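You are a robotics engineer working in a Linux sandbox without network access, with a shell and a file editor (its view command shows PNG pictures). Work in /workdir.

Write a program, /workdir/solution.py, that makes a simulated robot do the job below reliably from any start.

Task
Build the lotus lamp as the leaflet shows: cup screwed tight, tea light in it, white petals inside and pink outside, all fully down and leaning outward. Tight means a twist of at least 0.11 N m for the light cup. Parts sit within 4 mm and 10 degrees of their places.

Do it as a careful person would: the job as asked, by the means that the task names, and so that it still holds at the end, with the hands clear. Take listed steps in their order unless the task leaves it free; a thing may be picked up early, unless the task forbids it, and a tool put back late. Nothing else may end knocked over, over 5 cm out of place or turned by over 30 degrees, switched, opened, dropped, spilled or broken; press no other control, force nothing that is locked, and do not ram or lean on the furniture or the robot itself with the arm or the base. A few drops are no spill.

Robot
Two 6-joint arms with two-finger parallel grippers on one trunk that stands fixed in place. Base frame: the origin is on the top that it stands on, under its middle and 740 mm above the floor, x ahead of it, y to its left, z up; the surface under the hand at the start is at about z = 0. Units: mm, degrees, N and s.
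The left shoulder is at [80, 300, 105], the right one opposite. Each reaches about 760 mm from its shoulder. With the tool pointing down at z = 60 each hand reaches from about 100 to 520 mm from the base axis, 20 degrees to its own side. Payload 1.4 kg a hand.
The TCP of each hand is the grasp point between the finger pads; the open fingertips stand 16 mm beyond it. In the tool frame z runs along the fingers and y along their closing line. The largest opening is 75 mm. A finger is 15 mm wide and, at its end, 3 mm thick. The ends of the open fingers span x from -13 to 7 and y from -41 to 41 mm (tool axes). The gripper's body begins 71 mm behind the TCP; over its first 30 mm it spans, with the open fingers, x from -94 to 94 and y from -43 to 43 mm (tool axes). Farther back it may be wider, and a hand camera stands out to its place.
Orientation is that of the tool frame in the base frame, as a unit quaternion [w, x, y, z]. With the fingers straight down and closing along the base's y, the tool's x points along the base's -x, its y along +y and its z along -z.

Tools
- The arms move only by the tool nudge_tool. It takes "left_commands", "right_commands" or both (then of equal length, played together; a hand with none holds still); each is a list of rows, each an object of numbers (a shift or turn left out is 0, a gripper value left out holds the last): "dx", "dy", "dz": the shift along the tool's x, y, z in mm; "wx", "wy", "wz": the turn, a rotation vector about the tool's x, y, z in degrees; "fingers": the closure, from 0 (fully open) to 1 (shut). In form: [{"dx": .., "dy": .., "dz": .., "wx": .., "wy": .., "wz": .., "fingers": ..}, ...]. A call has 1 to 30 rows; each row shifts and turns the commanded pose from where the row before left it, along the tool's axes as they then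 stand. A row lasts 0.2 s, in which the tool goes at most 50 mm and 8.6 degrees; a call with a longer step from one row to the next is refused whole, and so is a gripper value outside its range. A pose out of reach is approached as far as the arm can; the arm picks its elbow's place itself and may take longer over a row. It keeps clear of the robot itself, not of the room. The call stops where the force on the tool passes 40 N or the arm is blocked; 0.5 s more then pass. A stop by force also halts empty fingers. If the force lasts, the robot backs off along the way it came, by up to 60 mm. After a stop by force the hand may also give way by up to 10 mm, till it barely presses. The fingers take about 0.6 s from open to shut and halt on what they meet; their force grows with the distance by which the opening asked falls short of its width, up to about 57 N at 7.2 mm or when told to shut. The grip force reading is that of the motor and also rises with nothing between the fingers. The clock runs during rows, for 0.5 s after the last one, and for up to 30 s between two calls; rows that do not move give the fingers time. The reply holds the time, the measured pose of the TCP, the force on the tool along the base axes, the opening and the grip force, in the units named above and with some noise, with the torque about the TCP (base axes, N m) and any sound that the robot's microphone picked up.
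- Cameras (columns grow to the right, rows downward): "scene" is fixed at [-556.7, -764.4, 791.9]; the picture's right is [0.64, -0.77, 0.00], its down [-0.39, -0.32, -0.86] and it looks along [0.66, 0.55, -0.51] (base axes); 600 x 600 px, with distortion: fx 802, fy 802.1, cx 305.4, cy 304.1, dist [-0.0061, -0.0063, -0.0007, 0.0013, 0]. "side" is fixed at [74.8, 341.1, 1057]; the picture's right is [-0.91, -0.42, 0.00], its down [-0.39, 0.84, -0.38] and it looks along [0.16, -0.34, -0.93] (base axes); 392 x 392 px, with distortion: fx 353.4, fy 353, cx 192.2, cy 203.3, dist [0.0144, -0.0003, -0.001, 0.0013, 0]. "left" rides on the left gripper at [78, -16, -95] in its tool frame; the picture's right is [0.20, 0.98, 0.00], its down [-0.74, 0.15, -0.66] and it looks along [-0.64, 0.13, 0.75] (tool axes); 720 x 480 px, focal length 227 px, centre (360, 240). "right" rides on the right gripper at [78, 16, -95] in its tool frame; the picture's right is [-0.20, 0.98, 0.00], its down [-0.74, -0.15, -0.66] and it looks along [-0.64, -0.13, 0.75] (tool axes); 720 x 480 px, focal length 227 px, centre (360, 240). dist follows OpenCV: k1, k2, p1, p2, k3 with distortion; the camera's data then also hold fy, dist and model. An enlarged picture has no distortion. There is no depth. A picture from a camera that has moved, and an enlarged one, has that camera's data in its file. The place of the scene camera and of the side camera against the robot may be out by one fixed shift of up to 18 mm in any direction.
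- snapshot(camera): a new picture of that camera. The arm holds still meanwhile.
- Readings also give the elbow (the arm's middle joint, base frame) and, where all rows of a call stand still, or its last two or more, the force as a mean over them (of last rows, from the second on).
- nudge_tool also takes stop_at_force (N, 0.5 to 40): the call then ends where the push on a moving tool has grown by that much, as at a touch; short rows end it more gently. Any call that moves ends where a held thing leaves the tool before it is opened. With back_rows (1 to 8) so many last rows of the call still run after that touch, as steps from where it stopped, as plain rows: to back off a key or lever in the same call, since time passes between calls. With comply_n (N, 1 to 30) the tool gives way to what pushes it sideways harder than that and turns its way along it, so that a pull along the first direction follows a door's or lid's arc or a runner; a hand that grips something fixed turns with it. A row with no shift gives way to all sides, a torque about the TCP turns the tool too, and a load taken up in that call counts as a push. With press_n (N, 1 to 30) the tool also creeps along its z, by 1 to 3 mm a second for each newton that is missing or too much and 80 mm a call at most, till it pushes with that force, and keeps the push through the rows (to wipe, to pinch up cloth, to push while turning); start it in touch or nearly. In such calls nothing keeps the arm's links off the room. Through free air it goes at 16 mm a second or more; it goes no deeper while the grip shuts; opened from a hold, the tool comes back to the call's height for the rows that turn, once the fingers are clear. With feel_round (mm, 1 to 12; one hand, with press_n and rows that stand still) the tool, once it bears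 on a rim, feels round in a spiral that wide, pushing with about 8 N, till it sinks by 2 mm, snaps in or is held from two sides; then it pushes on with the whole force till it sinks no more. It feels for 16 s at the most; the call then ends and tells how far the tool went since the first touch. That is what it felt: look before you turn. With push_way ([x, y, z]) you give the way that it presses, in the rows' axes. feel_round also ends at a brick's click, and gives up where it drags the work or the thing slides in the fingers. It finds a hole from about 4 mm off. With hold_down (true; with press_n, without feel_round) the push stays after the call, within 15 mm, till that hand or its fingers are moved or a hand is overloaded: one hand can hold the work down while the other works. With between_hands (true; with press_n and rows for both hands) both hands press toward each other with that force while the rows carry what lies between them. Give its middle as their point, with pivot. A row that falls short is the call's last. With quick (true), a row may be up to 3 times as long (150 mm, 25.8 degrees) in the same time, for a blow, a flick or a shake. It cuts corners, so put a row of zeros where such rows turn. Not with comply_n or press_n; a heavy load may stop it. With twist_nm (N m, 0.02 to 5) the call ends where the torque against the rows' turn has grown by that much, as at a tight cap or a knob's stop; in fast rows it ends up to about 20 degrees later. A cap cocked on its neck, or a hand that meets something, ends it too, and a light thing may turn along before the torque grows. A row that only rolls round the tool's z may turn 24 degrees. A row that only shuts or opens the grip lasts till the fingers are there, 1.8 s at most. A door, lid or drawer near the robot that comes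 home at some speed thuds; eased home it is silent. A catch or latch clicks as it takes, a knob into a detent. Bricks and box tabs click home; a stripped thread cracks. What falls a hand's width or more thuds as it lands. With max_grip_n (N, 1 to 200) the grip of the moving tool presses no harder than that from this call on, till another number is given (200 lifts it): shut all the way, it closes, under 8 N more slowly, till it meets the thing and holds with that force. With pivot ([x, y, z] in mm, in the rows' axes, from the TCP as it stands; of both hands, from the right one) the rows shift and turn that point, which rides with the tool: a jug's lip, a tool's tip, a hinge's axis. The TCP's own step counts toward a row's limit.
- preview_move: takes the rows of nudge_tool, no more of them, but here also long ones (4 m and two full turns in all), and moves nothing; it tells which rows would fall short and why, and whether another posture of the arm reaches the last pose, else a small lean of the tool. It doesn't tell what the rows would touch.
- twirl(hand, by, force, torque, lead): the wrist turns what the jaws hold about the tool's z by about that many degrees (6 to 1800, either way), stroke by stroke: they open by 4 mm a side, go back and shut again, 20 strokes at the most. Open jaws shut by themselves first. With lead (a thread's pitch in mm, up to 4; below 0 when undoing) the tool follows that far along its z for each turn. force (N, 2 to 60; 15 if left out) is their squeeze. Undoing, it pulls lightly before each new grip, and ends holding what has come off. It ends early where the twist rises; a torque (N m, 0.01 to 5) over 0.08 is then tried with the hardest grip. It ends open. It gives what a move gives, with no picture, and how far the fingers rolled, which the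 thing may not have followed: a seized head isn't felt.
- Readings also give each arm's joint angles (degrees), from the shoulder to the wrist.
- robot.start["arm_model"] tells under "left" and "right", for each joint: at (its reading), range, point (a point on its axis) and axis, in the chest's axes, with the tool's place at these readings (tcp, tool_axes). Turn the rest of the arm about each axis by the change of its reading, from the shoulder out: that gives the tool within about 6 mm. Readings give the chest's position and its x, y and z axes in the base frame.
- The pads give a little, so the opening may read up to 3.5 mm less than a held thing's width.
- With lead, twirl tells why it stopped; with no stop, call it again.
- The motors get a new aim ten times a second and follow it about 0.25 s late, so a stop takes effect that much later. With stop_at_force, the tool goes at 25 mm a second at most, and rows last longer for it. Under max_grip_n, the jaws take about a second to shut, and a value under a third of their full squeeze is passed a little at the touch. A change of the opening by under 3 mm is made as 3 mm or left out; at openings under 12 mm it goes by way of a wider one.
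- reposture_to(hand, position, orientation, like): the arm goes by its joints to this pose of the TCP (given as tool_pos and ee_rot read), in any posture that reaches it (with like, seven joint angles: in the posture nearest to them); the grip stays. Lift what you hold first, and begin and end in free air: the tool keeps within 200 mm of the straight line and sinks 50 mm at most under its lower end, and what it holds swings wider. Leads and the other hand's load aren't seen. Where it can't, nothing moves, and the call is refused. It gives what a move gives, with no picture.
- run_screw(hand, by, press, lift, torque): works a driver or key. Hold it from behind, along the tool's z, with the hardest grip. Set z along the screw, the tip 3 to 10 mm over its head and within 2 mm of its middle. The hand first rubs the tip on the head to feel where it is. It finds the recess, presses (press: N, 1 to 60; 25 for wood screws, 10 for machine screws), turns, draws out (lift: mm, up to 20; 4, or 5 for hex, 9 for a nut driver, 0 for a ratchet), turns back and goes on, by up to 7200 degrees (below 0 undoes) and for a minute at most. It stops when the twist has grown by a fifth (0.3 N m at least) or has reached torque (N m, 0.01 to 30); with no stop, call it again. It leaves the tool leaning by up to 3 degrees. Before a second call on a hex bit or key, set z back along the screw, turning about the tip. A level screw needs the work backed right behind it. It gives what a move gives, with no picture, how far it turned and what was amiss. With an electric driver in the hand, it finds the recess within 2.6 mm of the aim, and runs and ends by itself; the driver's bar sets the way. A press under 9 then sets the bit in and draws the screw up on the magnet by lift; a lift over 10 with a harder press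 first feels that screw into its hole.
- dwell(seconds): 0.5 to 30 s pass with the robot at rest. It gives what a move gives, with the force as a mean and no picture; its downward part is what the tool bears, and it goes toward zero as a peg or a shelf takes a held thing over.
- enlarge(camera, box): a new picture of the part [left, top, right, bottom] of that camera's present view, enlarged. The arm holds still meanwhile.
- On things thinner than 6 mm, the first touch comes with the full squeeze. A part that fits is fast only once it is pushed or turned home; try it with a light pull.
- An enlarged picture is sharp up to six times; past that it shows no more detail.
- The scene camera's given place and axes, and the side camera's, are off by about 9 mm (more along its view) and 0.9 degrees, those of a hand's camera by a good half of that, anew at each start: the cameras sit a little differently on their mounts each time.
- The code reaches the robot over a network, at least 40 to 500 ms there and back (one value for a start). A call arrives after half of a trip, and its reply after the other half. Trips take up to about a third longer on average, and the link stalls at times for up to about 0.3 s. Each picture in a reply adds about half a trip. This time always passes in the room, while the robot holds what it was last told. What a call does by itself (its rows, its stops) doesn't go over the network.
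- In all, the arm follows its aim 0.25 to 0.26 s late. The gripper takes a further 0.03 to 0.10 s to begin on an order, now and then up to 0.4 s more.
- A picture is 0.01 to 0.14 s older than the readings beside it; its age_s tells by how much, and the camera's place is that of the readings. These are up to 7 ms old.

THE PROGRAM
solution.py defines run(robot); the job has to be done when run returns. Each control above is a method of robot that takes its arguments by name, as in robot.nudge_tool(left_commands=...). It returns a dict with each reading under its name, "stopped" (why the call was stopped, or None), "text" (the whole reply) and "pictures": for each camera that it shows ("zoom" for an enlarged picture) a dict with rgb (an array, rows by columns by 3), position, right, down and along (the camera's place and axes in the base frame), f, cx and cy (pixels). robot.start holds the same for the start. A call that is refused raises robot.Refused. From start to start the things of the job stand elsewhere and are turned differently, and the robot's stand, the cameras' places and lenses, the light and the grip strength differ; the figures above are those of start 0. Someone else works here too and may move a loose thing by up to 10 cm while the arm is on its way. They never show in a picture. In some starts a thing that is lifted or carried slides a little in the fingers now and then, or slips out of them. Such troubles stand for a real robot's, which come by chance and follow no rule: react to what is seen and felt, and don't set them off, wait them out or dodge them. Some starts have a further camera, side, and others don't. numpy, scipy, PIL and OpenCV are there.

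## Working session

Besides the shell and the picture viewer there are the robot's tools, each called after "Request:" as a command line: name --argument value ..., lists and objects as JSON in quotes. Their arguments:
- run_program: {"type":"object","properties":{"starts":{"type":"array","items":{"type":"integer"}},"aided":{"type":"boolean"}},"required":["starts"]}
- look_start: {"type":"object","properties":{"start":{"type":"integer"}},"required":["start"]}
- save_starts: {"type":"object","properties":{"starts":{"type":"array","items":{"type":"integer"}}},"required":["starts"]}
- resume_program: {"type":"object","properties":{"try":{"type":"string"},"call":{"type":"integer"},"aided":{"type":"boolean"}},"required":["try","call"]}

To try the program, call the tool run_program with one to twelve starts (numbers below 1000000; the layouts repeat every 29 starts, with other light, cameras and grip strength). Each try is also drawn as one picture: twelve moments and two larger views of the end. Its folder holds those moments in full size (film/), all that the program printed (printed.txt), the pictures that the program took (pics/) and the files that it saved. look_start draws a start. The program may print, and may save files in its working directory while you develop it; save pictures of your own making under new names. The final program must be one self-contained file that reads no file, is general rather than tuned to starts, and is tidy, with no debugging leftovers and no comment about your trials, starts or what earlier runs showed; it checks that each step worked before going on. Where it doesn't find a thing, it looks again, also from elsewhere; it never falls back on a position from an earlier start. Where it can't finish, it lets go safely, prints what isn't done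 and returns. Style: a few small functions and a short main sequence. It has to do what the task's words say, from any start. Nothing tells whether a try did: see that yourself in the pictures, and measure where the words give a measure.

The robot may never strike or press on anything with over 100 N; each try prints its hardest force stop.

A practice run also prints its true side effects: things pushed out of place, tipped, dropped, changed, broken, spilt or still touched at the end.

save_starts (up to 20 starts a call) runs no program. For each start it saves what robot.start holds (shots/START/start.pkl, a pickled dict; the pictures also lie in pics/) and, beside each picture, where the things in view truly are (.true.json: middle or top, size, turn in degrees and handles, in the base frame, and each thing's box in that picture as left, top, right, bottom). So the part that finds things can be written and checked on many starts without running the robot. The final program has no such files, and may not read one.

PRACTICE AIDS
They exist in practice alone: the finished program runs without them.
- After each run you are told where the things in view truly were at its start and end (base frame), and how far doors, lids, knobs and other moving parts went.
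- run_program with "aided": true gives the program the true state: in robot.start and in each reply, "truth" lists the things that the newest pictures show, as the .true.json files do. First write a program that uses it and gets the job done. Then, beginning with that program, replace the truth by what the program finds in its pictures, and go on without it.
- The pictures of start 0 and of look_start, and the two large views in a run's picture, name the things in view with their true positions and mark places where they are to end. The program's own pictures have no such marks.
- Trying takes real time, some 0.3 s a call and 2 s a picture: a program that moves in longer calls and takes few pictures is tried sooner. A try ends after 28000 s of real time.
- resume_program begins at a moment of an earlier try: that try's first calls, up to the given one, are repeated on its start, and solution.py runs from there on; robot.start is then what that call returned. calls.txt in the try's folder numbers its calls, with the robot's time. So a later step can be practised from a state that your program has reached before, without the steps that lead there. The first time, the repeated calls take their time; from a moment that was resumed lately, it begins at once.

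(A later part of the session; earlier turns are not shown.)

View /workdir/dev/v.png

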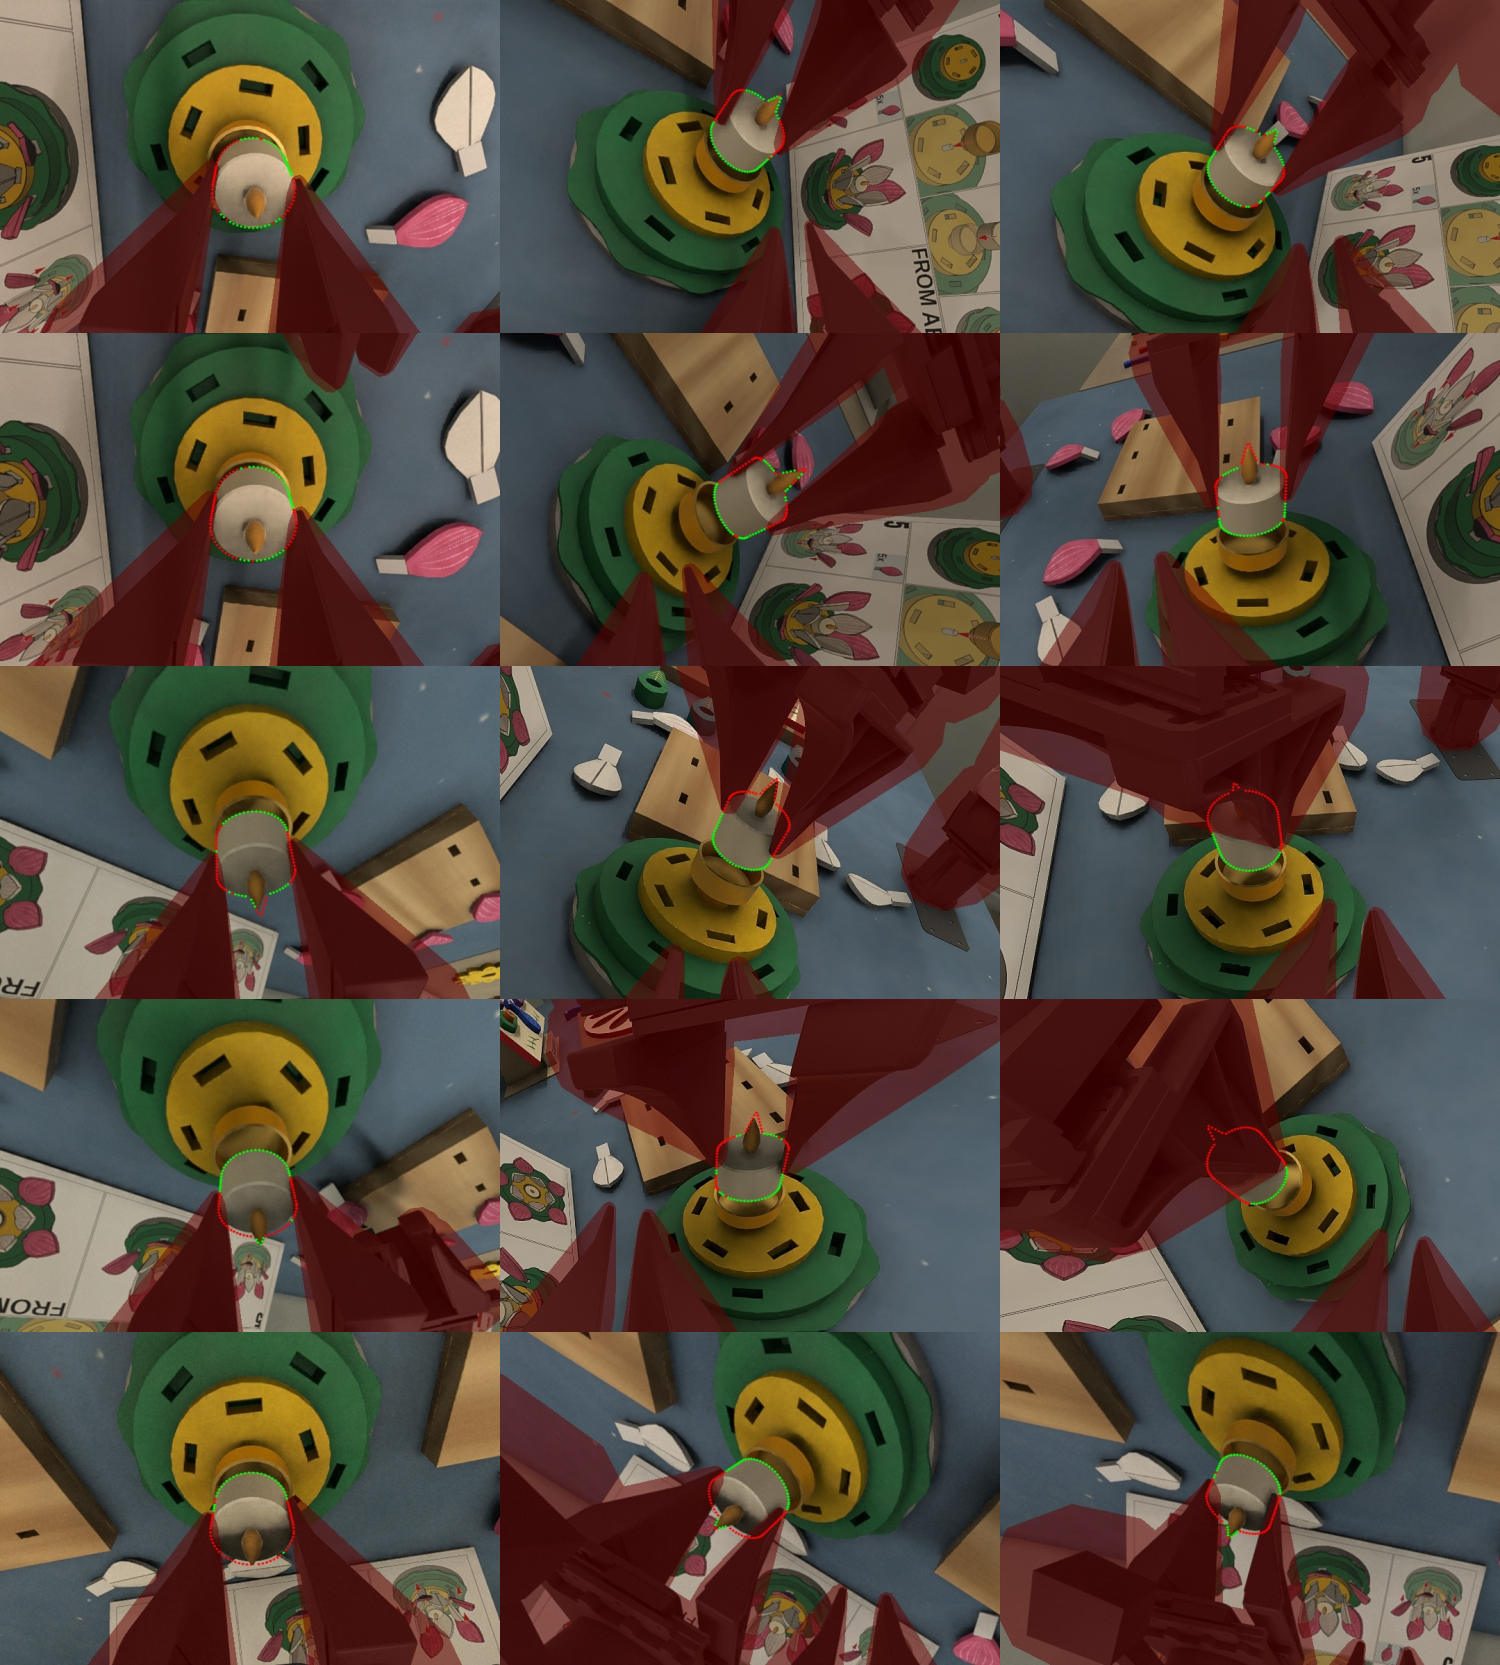

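```bash
cd /workdir; cat runs/043*/log.txt | grep '^    |' | sed 's/[0-9.]\+/N/g' | cut -c1-200 | sort | uniq -c | sort -rn | head -20; cat runs/043*/log.txt | grep -o 'STOP.*' | sed 's/[0-9.]\+/N/g' | cut -c1-160 | sort | uniq -c | sort -rn;  awk '/== tighten/,/turned/' runs/043_start101/log.txt | grep '^#' | cut -c1-190
```

```text
     27     | stopped in row N (left hand): the torque grew by the amount asked; the commanded pose is now the measured one
      9     | stopped in row N (right hand): the torque grew by the amount asked; the commanded pose is now the measured one
      2     | stopped in row N (right hand): the held thing left the tool; the commanded pose is now the measured one
      2     | heard: thud
      1     | stopped in row N (left hand): the held thing left the tool; the commanded pose is now the measured one
     27 STOP stopped in row N (left hand): the torque grew by the amount asked; the commanded pose is now the measured one
      9 STOP stopped in row N (right hand): the torque grew by the amount asked; the commanded pose is now the measured one
      2 STOP stopped in row N (right hand): the held thing left the tool; the commanded pose is now the measured one
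      1 STOP stopped in row N (left hand): the held thing left the tool; the commanded pose is now the measured one
#104 t=206.0 nudge_tool right n=19  [243.3, -482.4, 232.9] F [0.7, -0.7, 2.6] M [0.02, 0.04, 0.05] w 14.5 0.0 
#105 t=207.0 nudge_tool left n=1  [395.8, 7.3, 125.9] F [-5.6, 5.4, -1.9] M [-0.03, -0.02, -0.07] w 52.2 0.0 
#106 t=208.4 nudge_tool left n=1  [395.8, 7.0, 126.3] F [-0.5, 0.0, -0.2] M [-0.01, -0.03, -0.01] w 57.2 0.1 
#108 t=211.0 nudge_tool left n=6 {'stop_at_force': 20} [394.7, 7.9, 88.4] F [3.1, -3.8, 1.0] M [-0.03, 0.06, 0.01] w 57.2 0.1 
#109 t=214.6 nudge_tool left n=14  [394.9, 4.5, 90.5] F [-5.0, 4.8, -2.1] M [-0.06, 0.01, -0.02] w 57.2 0.1 
#110 t=216.2 nudge_tool left n=1 {'max_grip_n': 28} [394.5, 6.2, 90.0] F [-7.5, 6.4, -0.3] M [-0.33, -0.31, 0.03] w 44.2 23.6 
#111 t=222.6 nudge_tool left n=28 {'twist_nm': 0.2} [397.0, 9.0, 89.8] F [-4.6, 2.6, 0.5] M [0.09, -0.11, 0.05] w 44.0 23.6 
#112 t=224.2 nudge_tool left n=1  [397.1, 9.2, 90.0] F [0.5, 0.2, 0.8] M [0.0, 0.01, 0.0] w 57.0 0.1 
#113 t=225.2 nudge_tool left n=1  [397.1, 9.2, 89.9] F [-0.3, 0.4, -0.7] M [-0.03, 0.0, 0.03] w 57.0 0.1 
#114 t=231.5 nudge_tool left n=28  [394.9, 5.5, 90.2] F [0.4, -0.9, 1.4] M [-0.08, 0.0, -0.02] w 57.0 0.1 
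#115 t=233.1 nudge_tool left n=1 {'max_grip_n': 28} [393.9, 5.7, 90.4] F [6.3, -5.4, 6.6] M [0.28, 0.27, 0.02] w 44.8 28.5 
#116 t=239.5 nudge_tool left n=28 {'twist_nm': 0.2} [397.4, 9.4, 89.9] F [-8.4, 5.3, -2.4] M [-0.16, -0.44, 0.06] w 44.5 28.0 
#117 t=241.1 nudge_tool left n=1  [397.6, 9.5, 89.9] F [0.1, 0.6, -0.6] M [0.01, 0.03, -0.02] w 57.5 0.1 
#118 t=242.1 nudge_tool left n=1  [397.6, 9.5, 89.9] F [0.3, -0.8, 0.2] M [-0.03, -0.05, 0.01] w 57.5 0.0 
#119 t=248.5 nudge_tool left n=28  [393.9, 4.5, 90.7] F [-3.0, 3.4, -1.1] M [-0.06, 0.05, -0.03] w 57.5 0.0 
#120 t=250.2 nudge_tool left n=1 {'max_grip_n': 28} [394.0, 5.9, 90.1] F [-5.4, 4.7, 0.4] M [-0.15, -0.17, -0.04] w 44.5 23.2 
#121 t=256.6 nudge_tool left n=28 {'twist_nm': 0.2} [397.2, 9.3, 89.8] F [-6.9, 5.7, -0.3] M [-0.17, -0.33, 0.07] w 44.2 23.5 
#122 t=258.2 nudge_tool left n=1  [397.0, 9.6, 89.5] F [-0.1, 1.2, -1.3] M [0.03, 0.03, -0.02] w 57.2 0.1 
#123 t=259.2 nudge_tool left n=1  [397.0, 9.6, 89.5] F [-0.5, -0.8, -0.4] M [0.02, 0.01, -0.02] w 57.2 0.0 
#124 t=265.6 nudge_tool left n=28  [394.0, 5.9, 90.7] F [-2.7, 2.8, -1.5] M [-0.03, -0.03, -0.03] w 57.2 0.0 
#125 t=267.2 nudge_tool left n=1 {'max_grip_n': 28} [394.8, 6.5, 89.6] F [5.3, -4.5, 3.0] M [0.24, 0.24, -0.03] w 44.5 23.2 
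#126 t=273.6 nudge_tool left n=28 {'twist_nm': 0.2} [396.7, 8.6, 89.2] F [1.4, -0.8, 0.0] M [0.11, 0.22, 0.04] w 44.5 29.3 
#127 t=274.8 nudge_tool left n=1  [396.1, 9.0, 89.5] F [-0.6, 0.7, -1.8] M [-0.06, 0.03, 0.01] w 57.5 0.3 
#128 t=275.7 nudge_tool left n=1  [396.1, 8.9, 89.5] F [-0.2, 2.0, -1.3] M [-0.02, 0.04, 0.02] w 57.5 0.0 
#129 t=282.1 nudge_tool left n=28  [394.0, 6.5, 89.8] F [-4.5, 4.0, -3.0] M [-0.03, -0.02, -0.03] w 57.5 0.1 
#130 t=283.9 nudge_tool left n=1 {'max_grip_n': 28} [394.0, 5.9, 89.2] F [3.6, -5.0, 3.4] M [0.26, 0.21, 0.0] w 44.5 28.4 
#131 t=290.3 nudge_tool left n=28 {'twist_nm': 0.2} [396.4, 8.4, 89.2] F [3.7, -2.5, -0.7] M [0.15, 0.34, 0.04] w 44.5 28.3 
#132 t=291.9 nudge_tool left n=1  [396.7, 8.7, 88.8] F [0.1, 0.6, -0.1] M [0.0, 0.01, -0.01] w 57.5 0.1 
#133 t=292.9 nudge_tool left n=1  [396.7, 8.7, 88.8] F [-0.3, 1.3, -0.5] M [0.01, 0.0, -0.01] w 57.5 0.0 
#134 t=299.2 nudge_tool left n=28  [393.4, 6.4, 89.8] F [2.5, -1.2, 2.4] M [-0.03, 0.05, -0.08] w 57.5 0.0 
#135 t=301.0 nudge_tool left n=1 {'max_grip_n': 28} [394.2, 6.0, 89.8] F [5.4, -5.2, 5.1] M [0.38, 0.4, -0.02] w 44.2 24.0 
#136 t=307.4 nudge_tool left n=28 {'twist_nm': 0.2} [396.7, 9.0, 89.3] F [-1.8, 2.3, 1.3] M [0.16, 0.32, 0.04] w 44.2 23.2 
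#137 t=308.6 nudge_tool left n=1  [396.4, 9.2, 89.0] F [1.6, -0.7, 0.6] M [-0.02, 0.03, 0.01] w 57.2 0.0 
#138 t=309.6 nudge_tool left n=1  [396.3, 9.2, 89.0] F [2.6, -1.6, 0.6] M [-0.04, -0.02, 0.02] w 57.2 0.0 
#139 t=316.2 nudge_tool left n=28  [393.0, 7.1, 89.2] F [3.1, -4.1, 1.6] M [-0.01, 0.01, 0.01] w 57.2 0.0 
#140 t=317.8 nudge_tool left n=1 {'max_grip_n': 28} [394.2, 6.3, 89.7] F [-3.8, 3.0, 0.2] M [-0.11, -0.01, -0.03] w 44.8 29.0 
#141 t=324.1 nudge_tool left n=28 {'twist_nm': 0.2} [396.5, 8.8, 89.2] F [-5.2, 4.7, -0.5] M [-0.07, -0.03, 0.04] w 44.8 28.3 
#142 t=325.3 nudge_tool left n=1  [395.7, 9.2, 88.5] F [2.4, -2.6, 1.0] M [0.01, 0.03, 0.0] w 57.8 0.0 
#143 t=326.3 nudge_tool left n=1  [395.7, 9.2, 88.5] F [2.8, -1.1, 1.2] M [0.01, 0.01, 0.05] w 57.8 0.1 
#144 t=332.7 nudge_tool left n=28  [392.6, 7.2, 90.2] F [2.1, -2.5, 0.6] M [0.02, 0.07, -0.02] w 57.8 0.0 
#145 t=334.3 nudge_tool left n=1 {'max_grip_n': 28} [393.4, 5.5, 88.6] F [1.4, -2.7, -0.1] M [-0.12, -0.02, -0.01] w 44.2 22.9 
#146 t=340.9 nudge_tool left n=28 {'twist_nm': 0.2} [394.7, 9.8, 88.6] F [3.9, -3.2, 2.4] M [-0.02, -0.04, -0.05] w 44.2 23.8 STOP stopped in row 22 (left hand): the torque grew by the amoun
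#147 t=342.5 nudge_tool left n=1  [395.0, 10.2, 88.5] F [0.8, -0.3, 0.0] M [0.01, 0.01, 0.02] w 57.2 0.1 
#148 t=343.5 nudge_tool left n=1  [395.7, 9.2, 90.3] F [-1.2, 1.8, -0.4] M [-0.03, 0.0, -0.05] w 57.2 0.0 
#149 t=348.5 nudge_tool left n=21  [394.1, 4.3, 91.6] F [-2.9, 0.2, -0.1] M [-0.02, 0.01, -0.01] w 57.2 0.2 
#150 t=350.2 nudge_tool left n=1 {'max_grip_n': 28} [393.9, 5.7, 89.6] F [3.7, -3.7, 0.9] M [-0.44, -0.31, -0.02] w 44.0 24.9 
#151 t=351.5 nudge_tool left n=12 {'twist_nm': 0.25} [394.1, 5.5, 88.7] F [5.2, -4.0, 3.8] M [0.07, 0.14, -0.15] w 44.0 24.3 STOP stopped in row 3 (left hand): the torque grew by the amount 
#152 t=353.1 nudge_tool left n=1  [394.1, 5.4, 88.6] F [0.7, -0.5, 1.0] M [-0.04, 0.0, 0.02] w 57.0 0.0 
#153 t=354.1 nudge_tool left n=1  [394.2, 5.5, 89.9] F [-3.3, 3.2, -1.3] M [-0.02, -0.01, -0.05] w 57.0 0.1 
#154 t=355.8 nudge_tool left n=1 {'max_grip_n': 28} [394.1, 5.7, 88.8] F [3.8, -3.4, 1.7] M [0.04, 0.02, -0.02] w 44.0 23.8 
#155 t=357.1 nudge_tool left n=12 {'twist_nm': 0.25} [393.7, 5.4, 88.7] F [3.1, -3.1, 2.3] M [-0.03, 0.02, -0.12] w 44.0 23.6 STOP stopped in row 3 (left hand): the torque grew by the amount
#156 t=358.7 nudge_tool left n=1  [393.7, 5.3, 88.6] F [0.4, 0.3, -1.3] M [0.0, 0.0, 0.0] w 57.0 0.1 
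#157 t=360.3 nudge_tool left n=4  [393.0, 5.3, 124.8] F [-2.5, 2.9, -1.5] M [-0.01, -0.03, -0.04] w 57.0 0.0 
```

```bash
cd /workdir; wc -l src/*.py; cat src/a_geometry.py src/b_parts.py src/c_arm.py
```

```text
  114 src/a_geometry.py
  153 src/b_parts.py
  156 src/c_arm.py
  168 src/d_view.py
   80 src/e_calibrate.py
  238 src/f_cell.py
   85 src/g_setup.py
  162 src/g_survey.py
  148 src/h_grips.py
  107 src/i_hands.py
  266 src/j_lamp.py
   77 src/k_main.py
 1754 total
"""Builds the lotus lamp: cup, tea light, five white petals, five pink petals.

The arms are first calibrated against the lamp's base with their own cameras. Parts are found by
colour and measured by fitting their outlines. A petal is picked where it lies, passed between the
hands till it is held upright by the edges of its blade, and pushed into its slot.
Units: mm, degrees, N. Poses are 4 x 4 matrices; the table is z = 0.
"""
import functools
import heapq
import itertools
from dataclasses import dataclass, replace

import cv2
import numpy as np
from scipy import ndimage
from scipy.optimize import least_squares
from scipy.spatial import cKDTree
from scipy.spatial.distance import cdist
from scipy.spatial.transform import Rotation

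cv2.setNumThreads(1)
RNG = np.random.default_rng(0)


class Trouble(Exception):
    """A step did not work."""


class NoWay(Trouble):
    """A move was not begun, for lack of room."""


# ---------------------------------------------------------------- poses

def turn(axis, degrees):
    """Rotation(s) about the axis 'x', 'y' or 'z'."""
    a = np.radians(np.asarray(degrees, float))
    i, j = {'x': (1, 2), 'y': (2, 0), 'z': (0, 1)}[axis]
    T = np.tile(np.eye(4), a.shape + (1, 1))
    T[..., i, i] = T[..., j, j] = np.cos(a)
    T[..., j, i] = np.sin(a)
    T[..., i, j] = -np.sin(a)
    return T


def shift(x=0., y=0., z=0.):
    offset = np.stack(np.broadcast_arrays(x, y, z), -1)
    T = np.tile(np.eye(4), offset.shape[:-1] + (1, 1))
    T[..., :3, 3] = offset
    return T


def motion(x):
    """Pose(s) from a shift and a rotation vector."""
    x = np.asarray(x, float)
    T = shift(x[..., 0], x[..., 1], x[..., 2])
    T.reshape(-1, 4, 4)[:, :3, :3] = Rotation.from_rotvec(x.reshape(-1, 6)[:, 3:], degrees=True).as_matrix()
    return T


def twist(T):
    """Shift and rotation vector of pose(s)."""
    return np.concatenate([T[..., :3, 3], Rotation.from_matrix(T[..., :3, :3]).as_rotvec(degrees=True)], -1)


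def apply(T, points):
    """Points (n x 3, or one) moved by pose(s)."""
    points = np.asarray(points, float)
    moved = np.atleast_2d(points) @ np.swapaxes(T[..., :3, :3], -1, -2) + T[..., None, :3, 3]
    return moved[..., 0, :] if points.ndim == 1 else moved


def norm(v):
    return np.linalg.norm(v, axis=-1)


def unit(v):
    return v / np.maximum(norm(v), 1e-9)[..., None]


def apart(A, B):
    """Distance and angle between two poses."""
    d = twist(inv(A) @ B)
    return norm(d[..., :3]), norm(d[..., 3:])


def circle(radius, z=0., count=36):
    a = np.linspace(0, 2 * np.pi, count, endpoint=False)
    return np.stack([radius * np.cos(a), radius * np.sin(a), np.full(count, float(z))], 1)


def grid(*axes):
    return np.stack(np.meshgrid(*axes, indexing='ij'), -1).reshape(-1, len(axes)).astype(float)


def facing(direction):
    """Rotation(s) that point z along the direction(s)."""
    x, y, z = np.moveaxis(unit(direction), -1, 0)
    return turn('z', np.degrees(np.arctan2(y, x))) @ turn('y', np.degrees(np.arccos(z)))


def upright(T):
    """The pose set level on the table."""
    return shift(*T[:2, 3]) @ turn('z', twist(T)[5])


def between(A, B, step=6., angle=3.):
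    """Poses along the straight way from A (left out) to B."""
    change = twist(inv(A) @ B)
    count = int(max(norm(change[:3]) / step, norm(change[3:]) / angle)) + 1
    return A @ motion(np.linspace(0, 1, count + 1)[1:, None] * change)


inv = np.linalg.inv


# ---------------------------------------------------------------- the parts

YELLOW_TOP, GREEN_TOP, STUD_TOP, SLOT_DEPTH = 53., 40.9, 64., 19.


class Part:
    """A part made of convex solids, each given by its colour and its corners."""
    redundancy = 4      # so many neighbouring edge points share their errors
    seats = None        # its places in the base's frame
    mouth = drop = 0.   # how far above such a place it enters, and is let go

    def __init__(self, name, solids, skin, probes):
        self.name, self.solids, self.skin = name, solids, skin
        self.probes = probes    # each is a colour, points that have it, and points nearby that don't
        self.centre = skin.mean(0)
        self.balls = skin[cKDTree(skin).query(np.unique(np.round(skin / 9) * 9, axis=0))[1]]

    def guesses(self, pose):
        """Poses that may be meant by this rough one, each with how far off it may be."""
        standing = (upright(shift(*apply(pose, self.centre))), (6, 6, 2, .3, .3, .3))
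        tipped = [(pose @ shift(*self.centre) @ turn('x', flip) @ shift(*-self.centre), (6, 6, 6, 15, 15, 15)) for flip in (0, 180)]
        return [standing] if pose[2, 2] > .8 and pose[2, 3] < 15 else tipped + [standing]

    def edges(self, view, pose):
        """For each solid: its colour, points of its outline, and their outward normals in the picture."""
        outlines = []
        for colour, corners in self.solids:
            pixels = view.project(apply(pose, corners))
            hull = cv2.convexHull(pixels.astype(np.float32), returnPoints=False)[:, 0]
            normals = unit(pixels[np.roll(hull, -1)] - pixels[hull])[:, ::-1] * [1, -1]
            outlines.append((colour, corners[hull], normals, (normals * pixels[hull]).sum(1)))
        for k, (colour, corners, normals, _) in enumerate(outlines):
            sides = np.roll(corners, -1, 0) - corners
            ends = np.cumsum(norm(sides))
            stations = np.arange(1, ends[-1], 2.)
            i = np.searchsorted(ends, stations)
            points = apply(pose, corners[i] + sides[i] * (1 - (ends[i] - stations) / norm(sides[i]))[:, None])
            pixels = view.project(points)
            outside = np.all([((pixels @ n.T - d).max(1) > 1.5) | (j == k) for j, (_, _, n, d) in enumerate(outlines)], 0)
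            yield colour, points[outside], normals[i][outside]


def flat_edges(view, pose, points, beyond):
    """Points on the edges of a level face, and their normals in the picture, toward the points beyond them."""
    points, beyond = apply(pose, points), apply(pose, beyond)
    pixels = view.project(points)
    normals = unit(view.project(points + np.cross(beyond - points, pose[:3, 2])) - pixels)[:, ::-1] * [1, -1]
    return points, normals * np.sign((normals * (view.project(beyond) - pixels)).sum(1))[:, None]


class Round(Part):
    """A round part; each solid is a colour and a list of (radius, height)."""

    def __init__(self, name, *solids):
        skin = [circle(r * share, z, 16) for _, rings in solids for r, z in rings for share in (1, .55)]
        colour, ((radius, low), (_, high)) = solids[0]
        probes = [(colour, np.vstack([circle(radius - 2, low + 2, 12), circle(radius - 2, high - 2, 12), circle(8, high - 2, 4)]),
                   np.vstack([circle(radius + 9, high, 12), circle(radius + 12, low, 12)]))]
        super().__init__(name, [(colour, np.vstack([circle(r, z) for r, z in rings])) for colour, rings in solids], np.vstack(skin), probes)


class Cup(Round):
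    """The cup. Its rim and its floor are brighter than its walls, which shows it against any ground."""
    INNER, FLOOR = 20.6, 16.

    def edges(self, view, pose):
        yield from super().edges(view, pose)
        eye, ring = apply(inv(pose), view.pose[:3, 3]), circle(1, count=64)
        if eye[2] > 60 and view.scale(pose[:3, 3]) > 1.2:
            floor = ring * self.INNER + (0, 0, self.FLOOR)
            far = norm((floor + (eye - floor) * (28 - self.FLOOR) / (eye[2] - self.FLOOR))[:, :2]) < self.INNER - 1.5
            points = np.vstack([floor[far], ring[far] * self.INNER + (0, 0, 28), ring[~far] * 22.8 + (0, 0, 28)])
            yield 'bright', *flat_edges(view, pose, points, points + np.vstack([ring[far], -ring[far], ring[~far]]))


class Petal(Part):
    """A petal. Its frame is at the foot of the tab: z up the tab, y the way the blade leans."""
    KNEE, FOLD, THICK = 24., 16., 5.5
    STATIONS = np.array([0, .2, .38, .52, .68, .86, 1])

    def __init__(self, colour, length, widths, lean, ring, top, phase):
        self.colour, self.length, self.widths = colour, length, widths
        self.slots = turn('z', phase - 90 + 72 * np.arange(5)) @ shift(0, ring, top)
        self.seats, self.mouth = self.slots @ shift(z=-SLOT_DEPTH), SLOT_DEPTH
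        self.knee = shift(z=self.KNEE) @ turn('x', -lean)
        half = self.half(self.STATIONS, (0, 1))
        tab = np.vstack([grid((-8.3, 8.3), (-2.3, 2.3), [0]), grid((-9, 9), (-3, 3), (1, 25))])
        skin = np.vstack([self.surface(20, 4), grid(np.linspace(-9, 9, 5), (-3, 3), np.linspace(0, 24, 7))])
        inside, outside = [self.half(np.linspace(.06, .94, 8), shares, (0,), more) for shares, more in (((.3, .85), 0), ((1,), 6))]
        probes = [(colour, np.vstack([inside, inside * [-1, 1, 1]]), np.vstack([outside, outside * [-1, 1, 1]])),
                  ('white', grid((-6, 6), [0], (3, 9, 15, 21)), np.vstack([grid((-15, 15), [0], (2, 10)), grid((-5, 5), [0], [-6])]))]
        super().__init__(colour + ' petal', [('white', tab), (colour, half), (colour, half * [-1, 1, 1])], skin, probes)

    def half(self, along, across, faces=(-THICK / 2, THICK / 2), more=0.):
        """Points on both faces of one half of the blade, at these shares of its length and width."""
        x, y, z = grid(across, faces, along).T
        x = x * np.interp(z, self.STATIONS, self.widths) + more
        return apply(self.knee @ turn('z', -self.FOLD), np.c_[x, y, z * self.length])

    def guesses(self, pose):
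        chord = shift(*self.centre) @ facing(apply(self.knee, (0, 0, self.length)))
        return [(pose @ chord @ turn('z', flip) @ inv(chord), (6, 6, 6, 10, 10, 10)) for flip in (0, 180)]

    def surface(self, along, across):
        half = self.half(np.linspace(0, 1, along), np.linspace(0, 1, across))
        return np.vstack([half, half * [-1, 1, 1]])


WHITE = Petal('white', 70., (9, 16.9, 22.4, 23.4, 20.2, 11.3, .3), 18., 37.5, YELLOW_TOP, 0)
PINK = Petal('pink', 75.8, (9, 20.1, 26.8, 28., 24.1, 13.4, .3), 42., 60., GREEN_TOP, 36)
CUP = Cup('cup', ('gold', [(22.8, 14), (22.8, 28)]), ('gold', [(12, 0), (12, 14)]))
LIGHT = Round('tea light', ('white', [(19, 0), (19, 24)]), ('yellow', [(2.5, 24), (5, 32), (.5, 45)]))
CUP.seats, CUP.mouth, CUP.drop = shift(z=[YELLOW_TOP]), STUD_TOP - YELLOW_TOP, 4.
LIGHT.seats, LIGHT.mouth, LIGHT.drop = shift(z=[69.5]), 11.5, 3.
DRUM = Round('yellow tier', ('yellow', [(48.85, GREEN_TOP), (48.85, YELLOW_TOP)]))
RACK = Part('rack', [('wood', grid((-90, 90), (-100, 100), (0, 27)))],
            np.array([point for point in grid(np.linspace(-90, 90, 61), np.linspace(-100, 100, 67), np.linspace(0, 27, 10))
                      if (abs(point) > [89, 99, 26]).any()]),
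            [('wood', grid(np.linspace(-85, 85, 6), np.linspace(-95, 95, 6), [26]),
              np.vstack([grid((-100, 100), np.linspace(-95, 95, 6), [26]), grid(np.linspace(-85, 85, 6), (-110, 110), [26])]))])


class Base:
    """The lamp's base. It is measured by the rims of its yellow top and of its ten slots."""
    centre, redundancy = np.array([0, 0, YELLOW_TOP]), 1
    slots = np.concatenate([WHITE.slots, PINK.slots])
    skin = np.vstack([circle(r, z, int(1.3 * r)) for r, z in (
        (12, 53), (24, 53), (34, 53), (42, 53), (49, 53), (49, 47), (56, 41), (62, 41), (68, 41), (73.6, 41),
        (73.6, 35), (76, 29), (84, 26), (86, 18), (86, 8))] + [circle(3, STUD_TOP, 4)])

    def __init__(self):
        long = grid(np.linspace(-7.5, 7.5, 8), (-3.4, 3.4), [0])
        short = grid((-9.55, 9.55), (-1.8, 0, 1.8), [0])
        rim, inward = np.vstack([long, short]), -np.sign(np.vstack([long * [0, 1, 0], short * [1, 0, 0]]))
        self.rims = np.vstack([circle(48.85, YELLOW_TOP, 90), *apply(self.slots, rim)])
        self.beyond = np.vstack([circle(49.85, YELLOW_TOP, 90), *apply(self.slots, rim + inward)])

    def edges(self, view, pose):
        yield 'light', *flat_edges(view, pose, self.rims, self.beyond)


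@dataclass(eq=False)
class Thing:
    part: Part
    pose: np.ndarray

    def skin(self):
        return apply(self.pose, self.part.skin)


BASE = Base()


# ---------------------------------------------------------------- the arms

UPPER, FORE, CRANK, WRIST, HAND, OFFSET = 264., 245., 60., 73.9, 166.4, 43.7
LOW = np.array([-148, -88, 2, -88, -88, -118.])
HIGH = np.array([148, 118, 175, 88, 88, 118.])
LEVERS = np.radians([400, 450, 350, 220, 200, 110])
LINKS = (('z', (0, 0, 0)), ('y', (20, 0, 0)), ('y', (0, 0, UPPER)), ('y', (-CRANK, 0, FORE)),
         ('x', (0, 0, WRIST)), ('z', (0, 0, 0)))
FINGER_ROWS = ((13.5, -2, 4.5, 2.3, 3), (7, -8, 4, 2.8, 4), (0, -14, 4, 3.5, 4), (-8, -20, 3, 4.5, 4),
               (-18, -27, 2, 6.5, 4), (-30, -34, 0, 9, 4), (-44, -48, -4, 13, 4))
LINK_BALLS = {3: [(0, 0, 0, 44), (0, 0, 40, 36), (-66, 0, 74, 42)],
              2: [(-55, 0, z, 40) for z in (20, 70, 120, 170, 210)],
              1: [(0, 0, 264, 55)] + [(0, 0, z, 42) for z in (180, 120, 60)],
              0: [(0, 0, -60, 50), (15, 0, 0, 55)]}
OUTERMOST = [0, 1, 4, 5, 14, 15, 20, 21, 30, 31, 36, 37, 46, 47, 52, 53, 54, 55, 58, 59, 62, 63, 64, 67, 83, 84]
LUMPS = {'finger': slice(0, 64, 2), 'thumb': slice(1, 64, 2), 'palm': slice(64, 84), 'camera': slice(84, 90),
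         'wrist': slice(90, 93), 'forearm': slice(93, 98), 'upper arm': slice(98, 102), 'shoulder': slice(102, 104)}


def chain(q):
    """The six link frames and the tool frame, from the shoulder's frame."""
    frames, T = [], np.eye(4)
    for k, (axis, offset) in enumerate(LINKS):
        T = T @ shift(*offset) @ turn(axis, q[..., k])
        frames.append(T)
    return frames + [T @ shift(OFFSET, 0, HAND)]


def unchain(T):
    """Joint angles for tool pose(s), and by how much they are within reach."""
    x, z = T[..., :3, 0], T[..., :3, 2]
    w = T[..., :3, 3] - HAND * z - OFFSET * x
    swing = np.arctan2(w[..., 1], w[..., 0])
    c, s = np.cos(swing), np.sin(swing)
    (x_out, x_left), (z_out, z_left) = [(c * v[..., 0] + s * v[..., 1], c * v[..., 1] - s * v[..., 0]) for v in (x, z)]
    yaw = np.arcsin(np.clip(-z_left, -1, 1))
    pitch = np.arctan2(z_out, z[..., 2]) % (2 * np.pi)
    out, up = norm(w[..., :2]) - 20 - WRIST * np.sin(pitch), w[..., 2] - WRIST * np.cos(pitch)
    fore, span = np.hypot(FORE, CRANK), np.hypot(out, up)
    bend = np.arccos(np.clip((span ** 2 - UPPER ** 2 - fore ** 2) / (2 * UPPER * fore), -1, 1))
    lift = np.arctan2(out, up) - np.arctan2(fore * np.sin(bend), UPPER + fore * np.cos(bend))
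    elbow = bend + np.arctan2(CRANK, FORE)
    roll = np.arctan2(x_left * np.cos(yaw) + (x_out * np.sin(pitch) + x[..., 2] * np.cos(pitch)) * np.sin(yaw),
                      x_out * np.cos(pitch) - x[..., 2] * np.sin(pitch))
    q = np.degrees(np.stack([swing, lift, elbow, pitch - lift - elbow, yaw, roll], -1))
    return q, np.minimum(UPPER + fore - span, norm(w[..., :2]) - 50) / 2


def sag(q):
    """How far each joint gives way under the arm's weight, by its softness and its play."""
    lift, fore, pitch = np.moveaxis(np.radians(np.cumsum(q[..., 1:4], -1)), -1, 0)
    yaw = np.radians(q[..., 4])
    wrist = (1.2 + .67 * np.cos(yaw)) * np.sin(pitch) - .09 * np.cos(pitch)
    elbow = wrist + 5.13 * np.sin(fore) - 1.44 * np.cos(fore)
    torques = np.stack([0 * yaw, elbow + 7.97 * np.sin(lift), elbow, wrist, .67 * np.cos(pitch) * np.sin(yaw), 0 * yaw], -1)
    return torques * [0, .045, .07, .22, .3, 0] + np.tanh(torques / .1) * [0, .15, 0, .13, .15, 0]


@functools.cache
def shut_gripper(side):
    balls = [(x, s * r, z, r) for z, x0, x1, r, n in FINGER_ROWS for x in np.linspace(x0, x1, n) for s in (-1, 1)]
    balls += [(x, s * 19, -62, 14) for x in np.linspace(-84, -4, 5) for s in (-1, 1)]
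    balls += [(x, y, -75, 14) for x in (-80, -56, -32, -8) for y in (-33, -11, 11, 33)]
    balls += [(-44, 0, z, 32) for z in (-105, -135, -165)] + [(-76, 0, -98, 20), (85, -17 * side, -104, 22)]
    balls += [(x, -side * (x + 20) / 6, -115, 8) for x in (-5, 10, 25, 40, 55)]
    return np.array(balls, float)


def gripper_balls(side, width):
    """Centres (in the tool frame) and radii of balls that fill the gripper at these opening(s)."""
    balls = shut_gripper(side)
    jaws = np.sign(balls[:, :3]) * [0, .5, 0] * (np.arange(len(balls)) < 64)[:, None]
    return balls[:, :3] + np.multiply.outer(width, jaws), balls[:, 3]


class Arm:
    """An arm with its camera. Joint angles q are as read; `errors` tells how the real arm differs:
    six joint offsets, the camera's place on the hand, and the shoulder's place on the table."""
    DOUBT = np.array([.5, .5, .6, 3, 2, 2.5, 3, 3, 8, .3, .3, .3, 12, 6, 3, .5, .5, .1])

    def __init__(self, name, start):
        self.name, self.side = name, 1 if name == 'left' else -1
        self.shoulder = shift(60, 300 * self.side, 105)
        self.lens = (shift(78, -16.2 * self.side, -95) @ turn('z', -90 - 11.7 * self.side)
                     @ turn('x', 41.05) @ turn('z', 180))
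        self.rest = np.array([45. * self.side, -25, 105, 60, 0, 0])
        self.errors = np.zeros(len(self.DOUBT))
        self.table_tone = table_tone(start['pictures'][name]['rgb'])
        self.load = self.grip = self.hold = None    # the part in the hand, how it is held, its pose in the tool frame
        self.pinching = False
        self.read(start)
        self.aim, self.trim = self.reading, np.zeros(6)
        self.padding = np.minimum(.03 * norm(self.balls(self.rest, 0)[0] - self.tool(self.rest)[:3, 3]), 8)

    def read(self, reply):
        self.reading = shift(*reply[self.name + '_tool_pos'])
        self.reading[:3, :3] = Rotation.from_quat(np.roll(reply[self.name + '_ee_rot'], -1)).as_matrix()
        self.q = unchain(inv(self.shoulder) @ self.reading)[0]
        self.width, self.force = reply[self.name + '_width'], np.array(reply[self.name + '_contact_force'])

    def goal(self):
        """The joint angles that the arm was last sent to."""
        return unchain(inv(self.shoulder) @ self.aim)[0] - self.trim

    def parked(self):
        return abs(self.q - self.rest).max() < 3

    def frames(self, q, errors=None):
        errors = self.errors if errors is None else errors
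        mount = self.shoulder @ motion(errors[12:])
        return [mount @ frame for frame in chain(q + errors[:6] + sag(q + errors[:6]))]

    def tool(self, q=None):
        return self.frames(self.q if q is None else q)[-1]

    def eye(self, errors=None):
        """The camera's pose in the tool frame."""
        return self.lens @ motion((self.errors if errors is None else errors)[6:12])

    def camera(self, q, errors=None):
        return self.frames(q, errors)[-1] @ self.eye(errors)

    def solve(self, T):
        """Joint angles for true tool pose(s), and their distance from the arm's limits."""
        q, spare = unchain(inv(self.shoulder @ motion(self.errors[12:])) @ T)
        q = q - sag(q - sag(q)) - self.errors[:6]
        return q, np.minimum(spare, np.minimum(q - LOW, HIGH - q).min(-1))

    def balls(self, q, width=None):
        """Centres and radii of balls that fill the arm, in the order of LUMPS."""
        frames = self.frames(q)
        centres, radii = gripper_balls(self.side, self.width if width is None else width)
        links = [(frames[link], np.array(balls, float)) for link, balls in LINK_BALLS.items()]
        return (np.concatenate([apply(frames[-1], centres)] + [apply(T, balls[:, :3]) for T, balls in links], -2),
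                np.concatenate([radii] + [balls[:, 3] for _, balls in links]))

    def guard(self, q, width):
        """The gap between the hand and the rest of the robot, as the robot itself reckons it from its readings."""
        frames = [self.shoulder @ frame for frame in chain(q)]
        centres, radii = gripper_balls(self.side, width)
        centres, radii = apply(frames[-1], centres[..., OUTERMOST, :]), radii[OUTERMOST]
        gaps = [norm(np.maximum(abs(centres - middle) - half, 0)) - radii
                for middle, half in (((60, 300 * self.side, 0), (42, 104, 70)), ((0, 0, 0), (52, 52, 75)))]
        gaps += [norm(centres - apply(frames[link], ball[:3])[..., None, :]) - radii - ball[3]
                 for link in (1, 0) for ball in LINK_BALLS[link]]
        return np.min(gaps, (0, -1))

    def body(self):
        """Balls that fill the arm as it stands, with its load."""
        centres, radii = self.balls(self.q)
        if not self.load:
            return centres, radii
        load = apply(self.tool() @ self.hold, self.load.balls)
        return np.vstack([centres, load]), np.r_[radii, np.full(len(load), 2.)]
```

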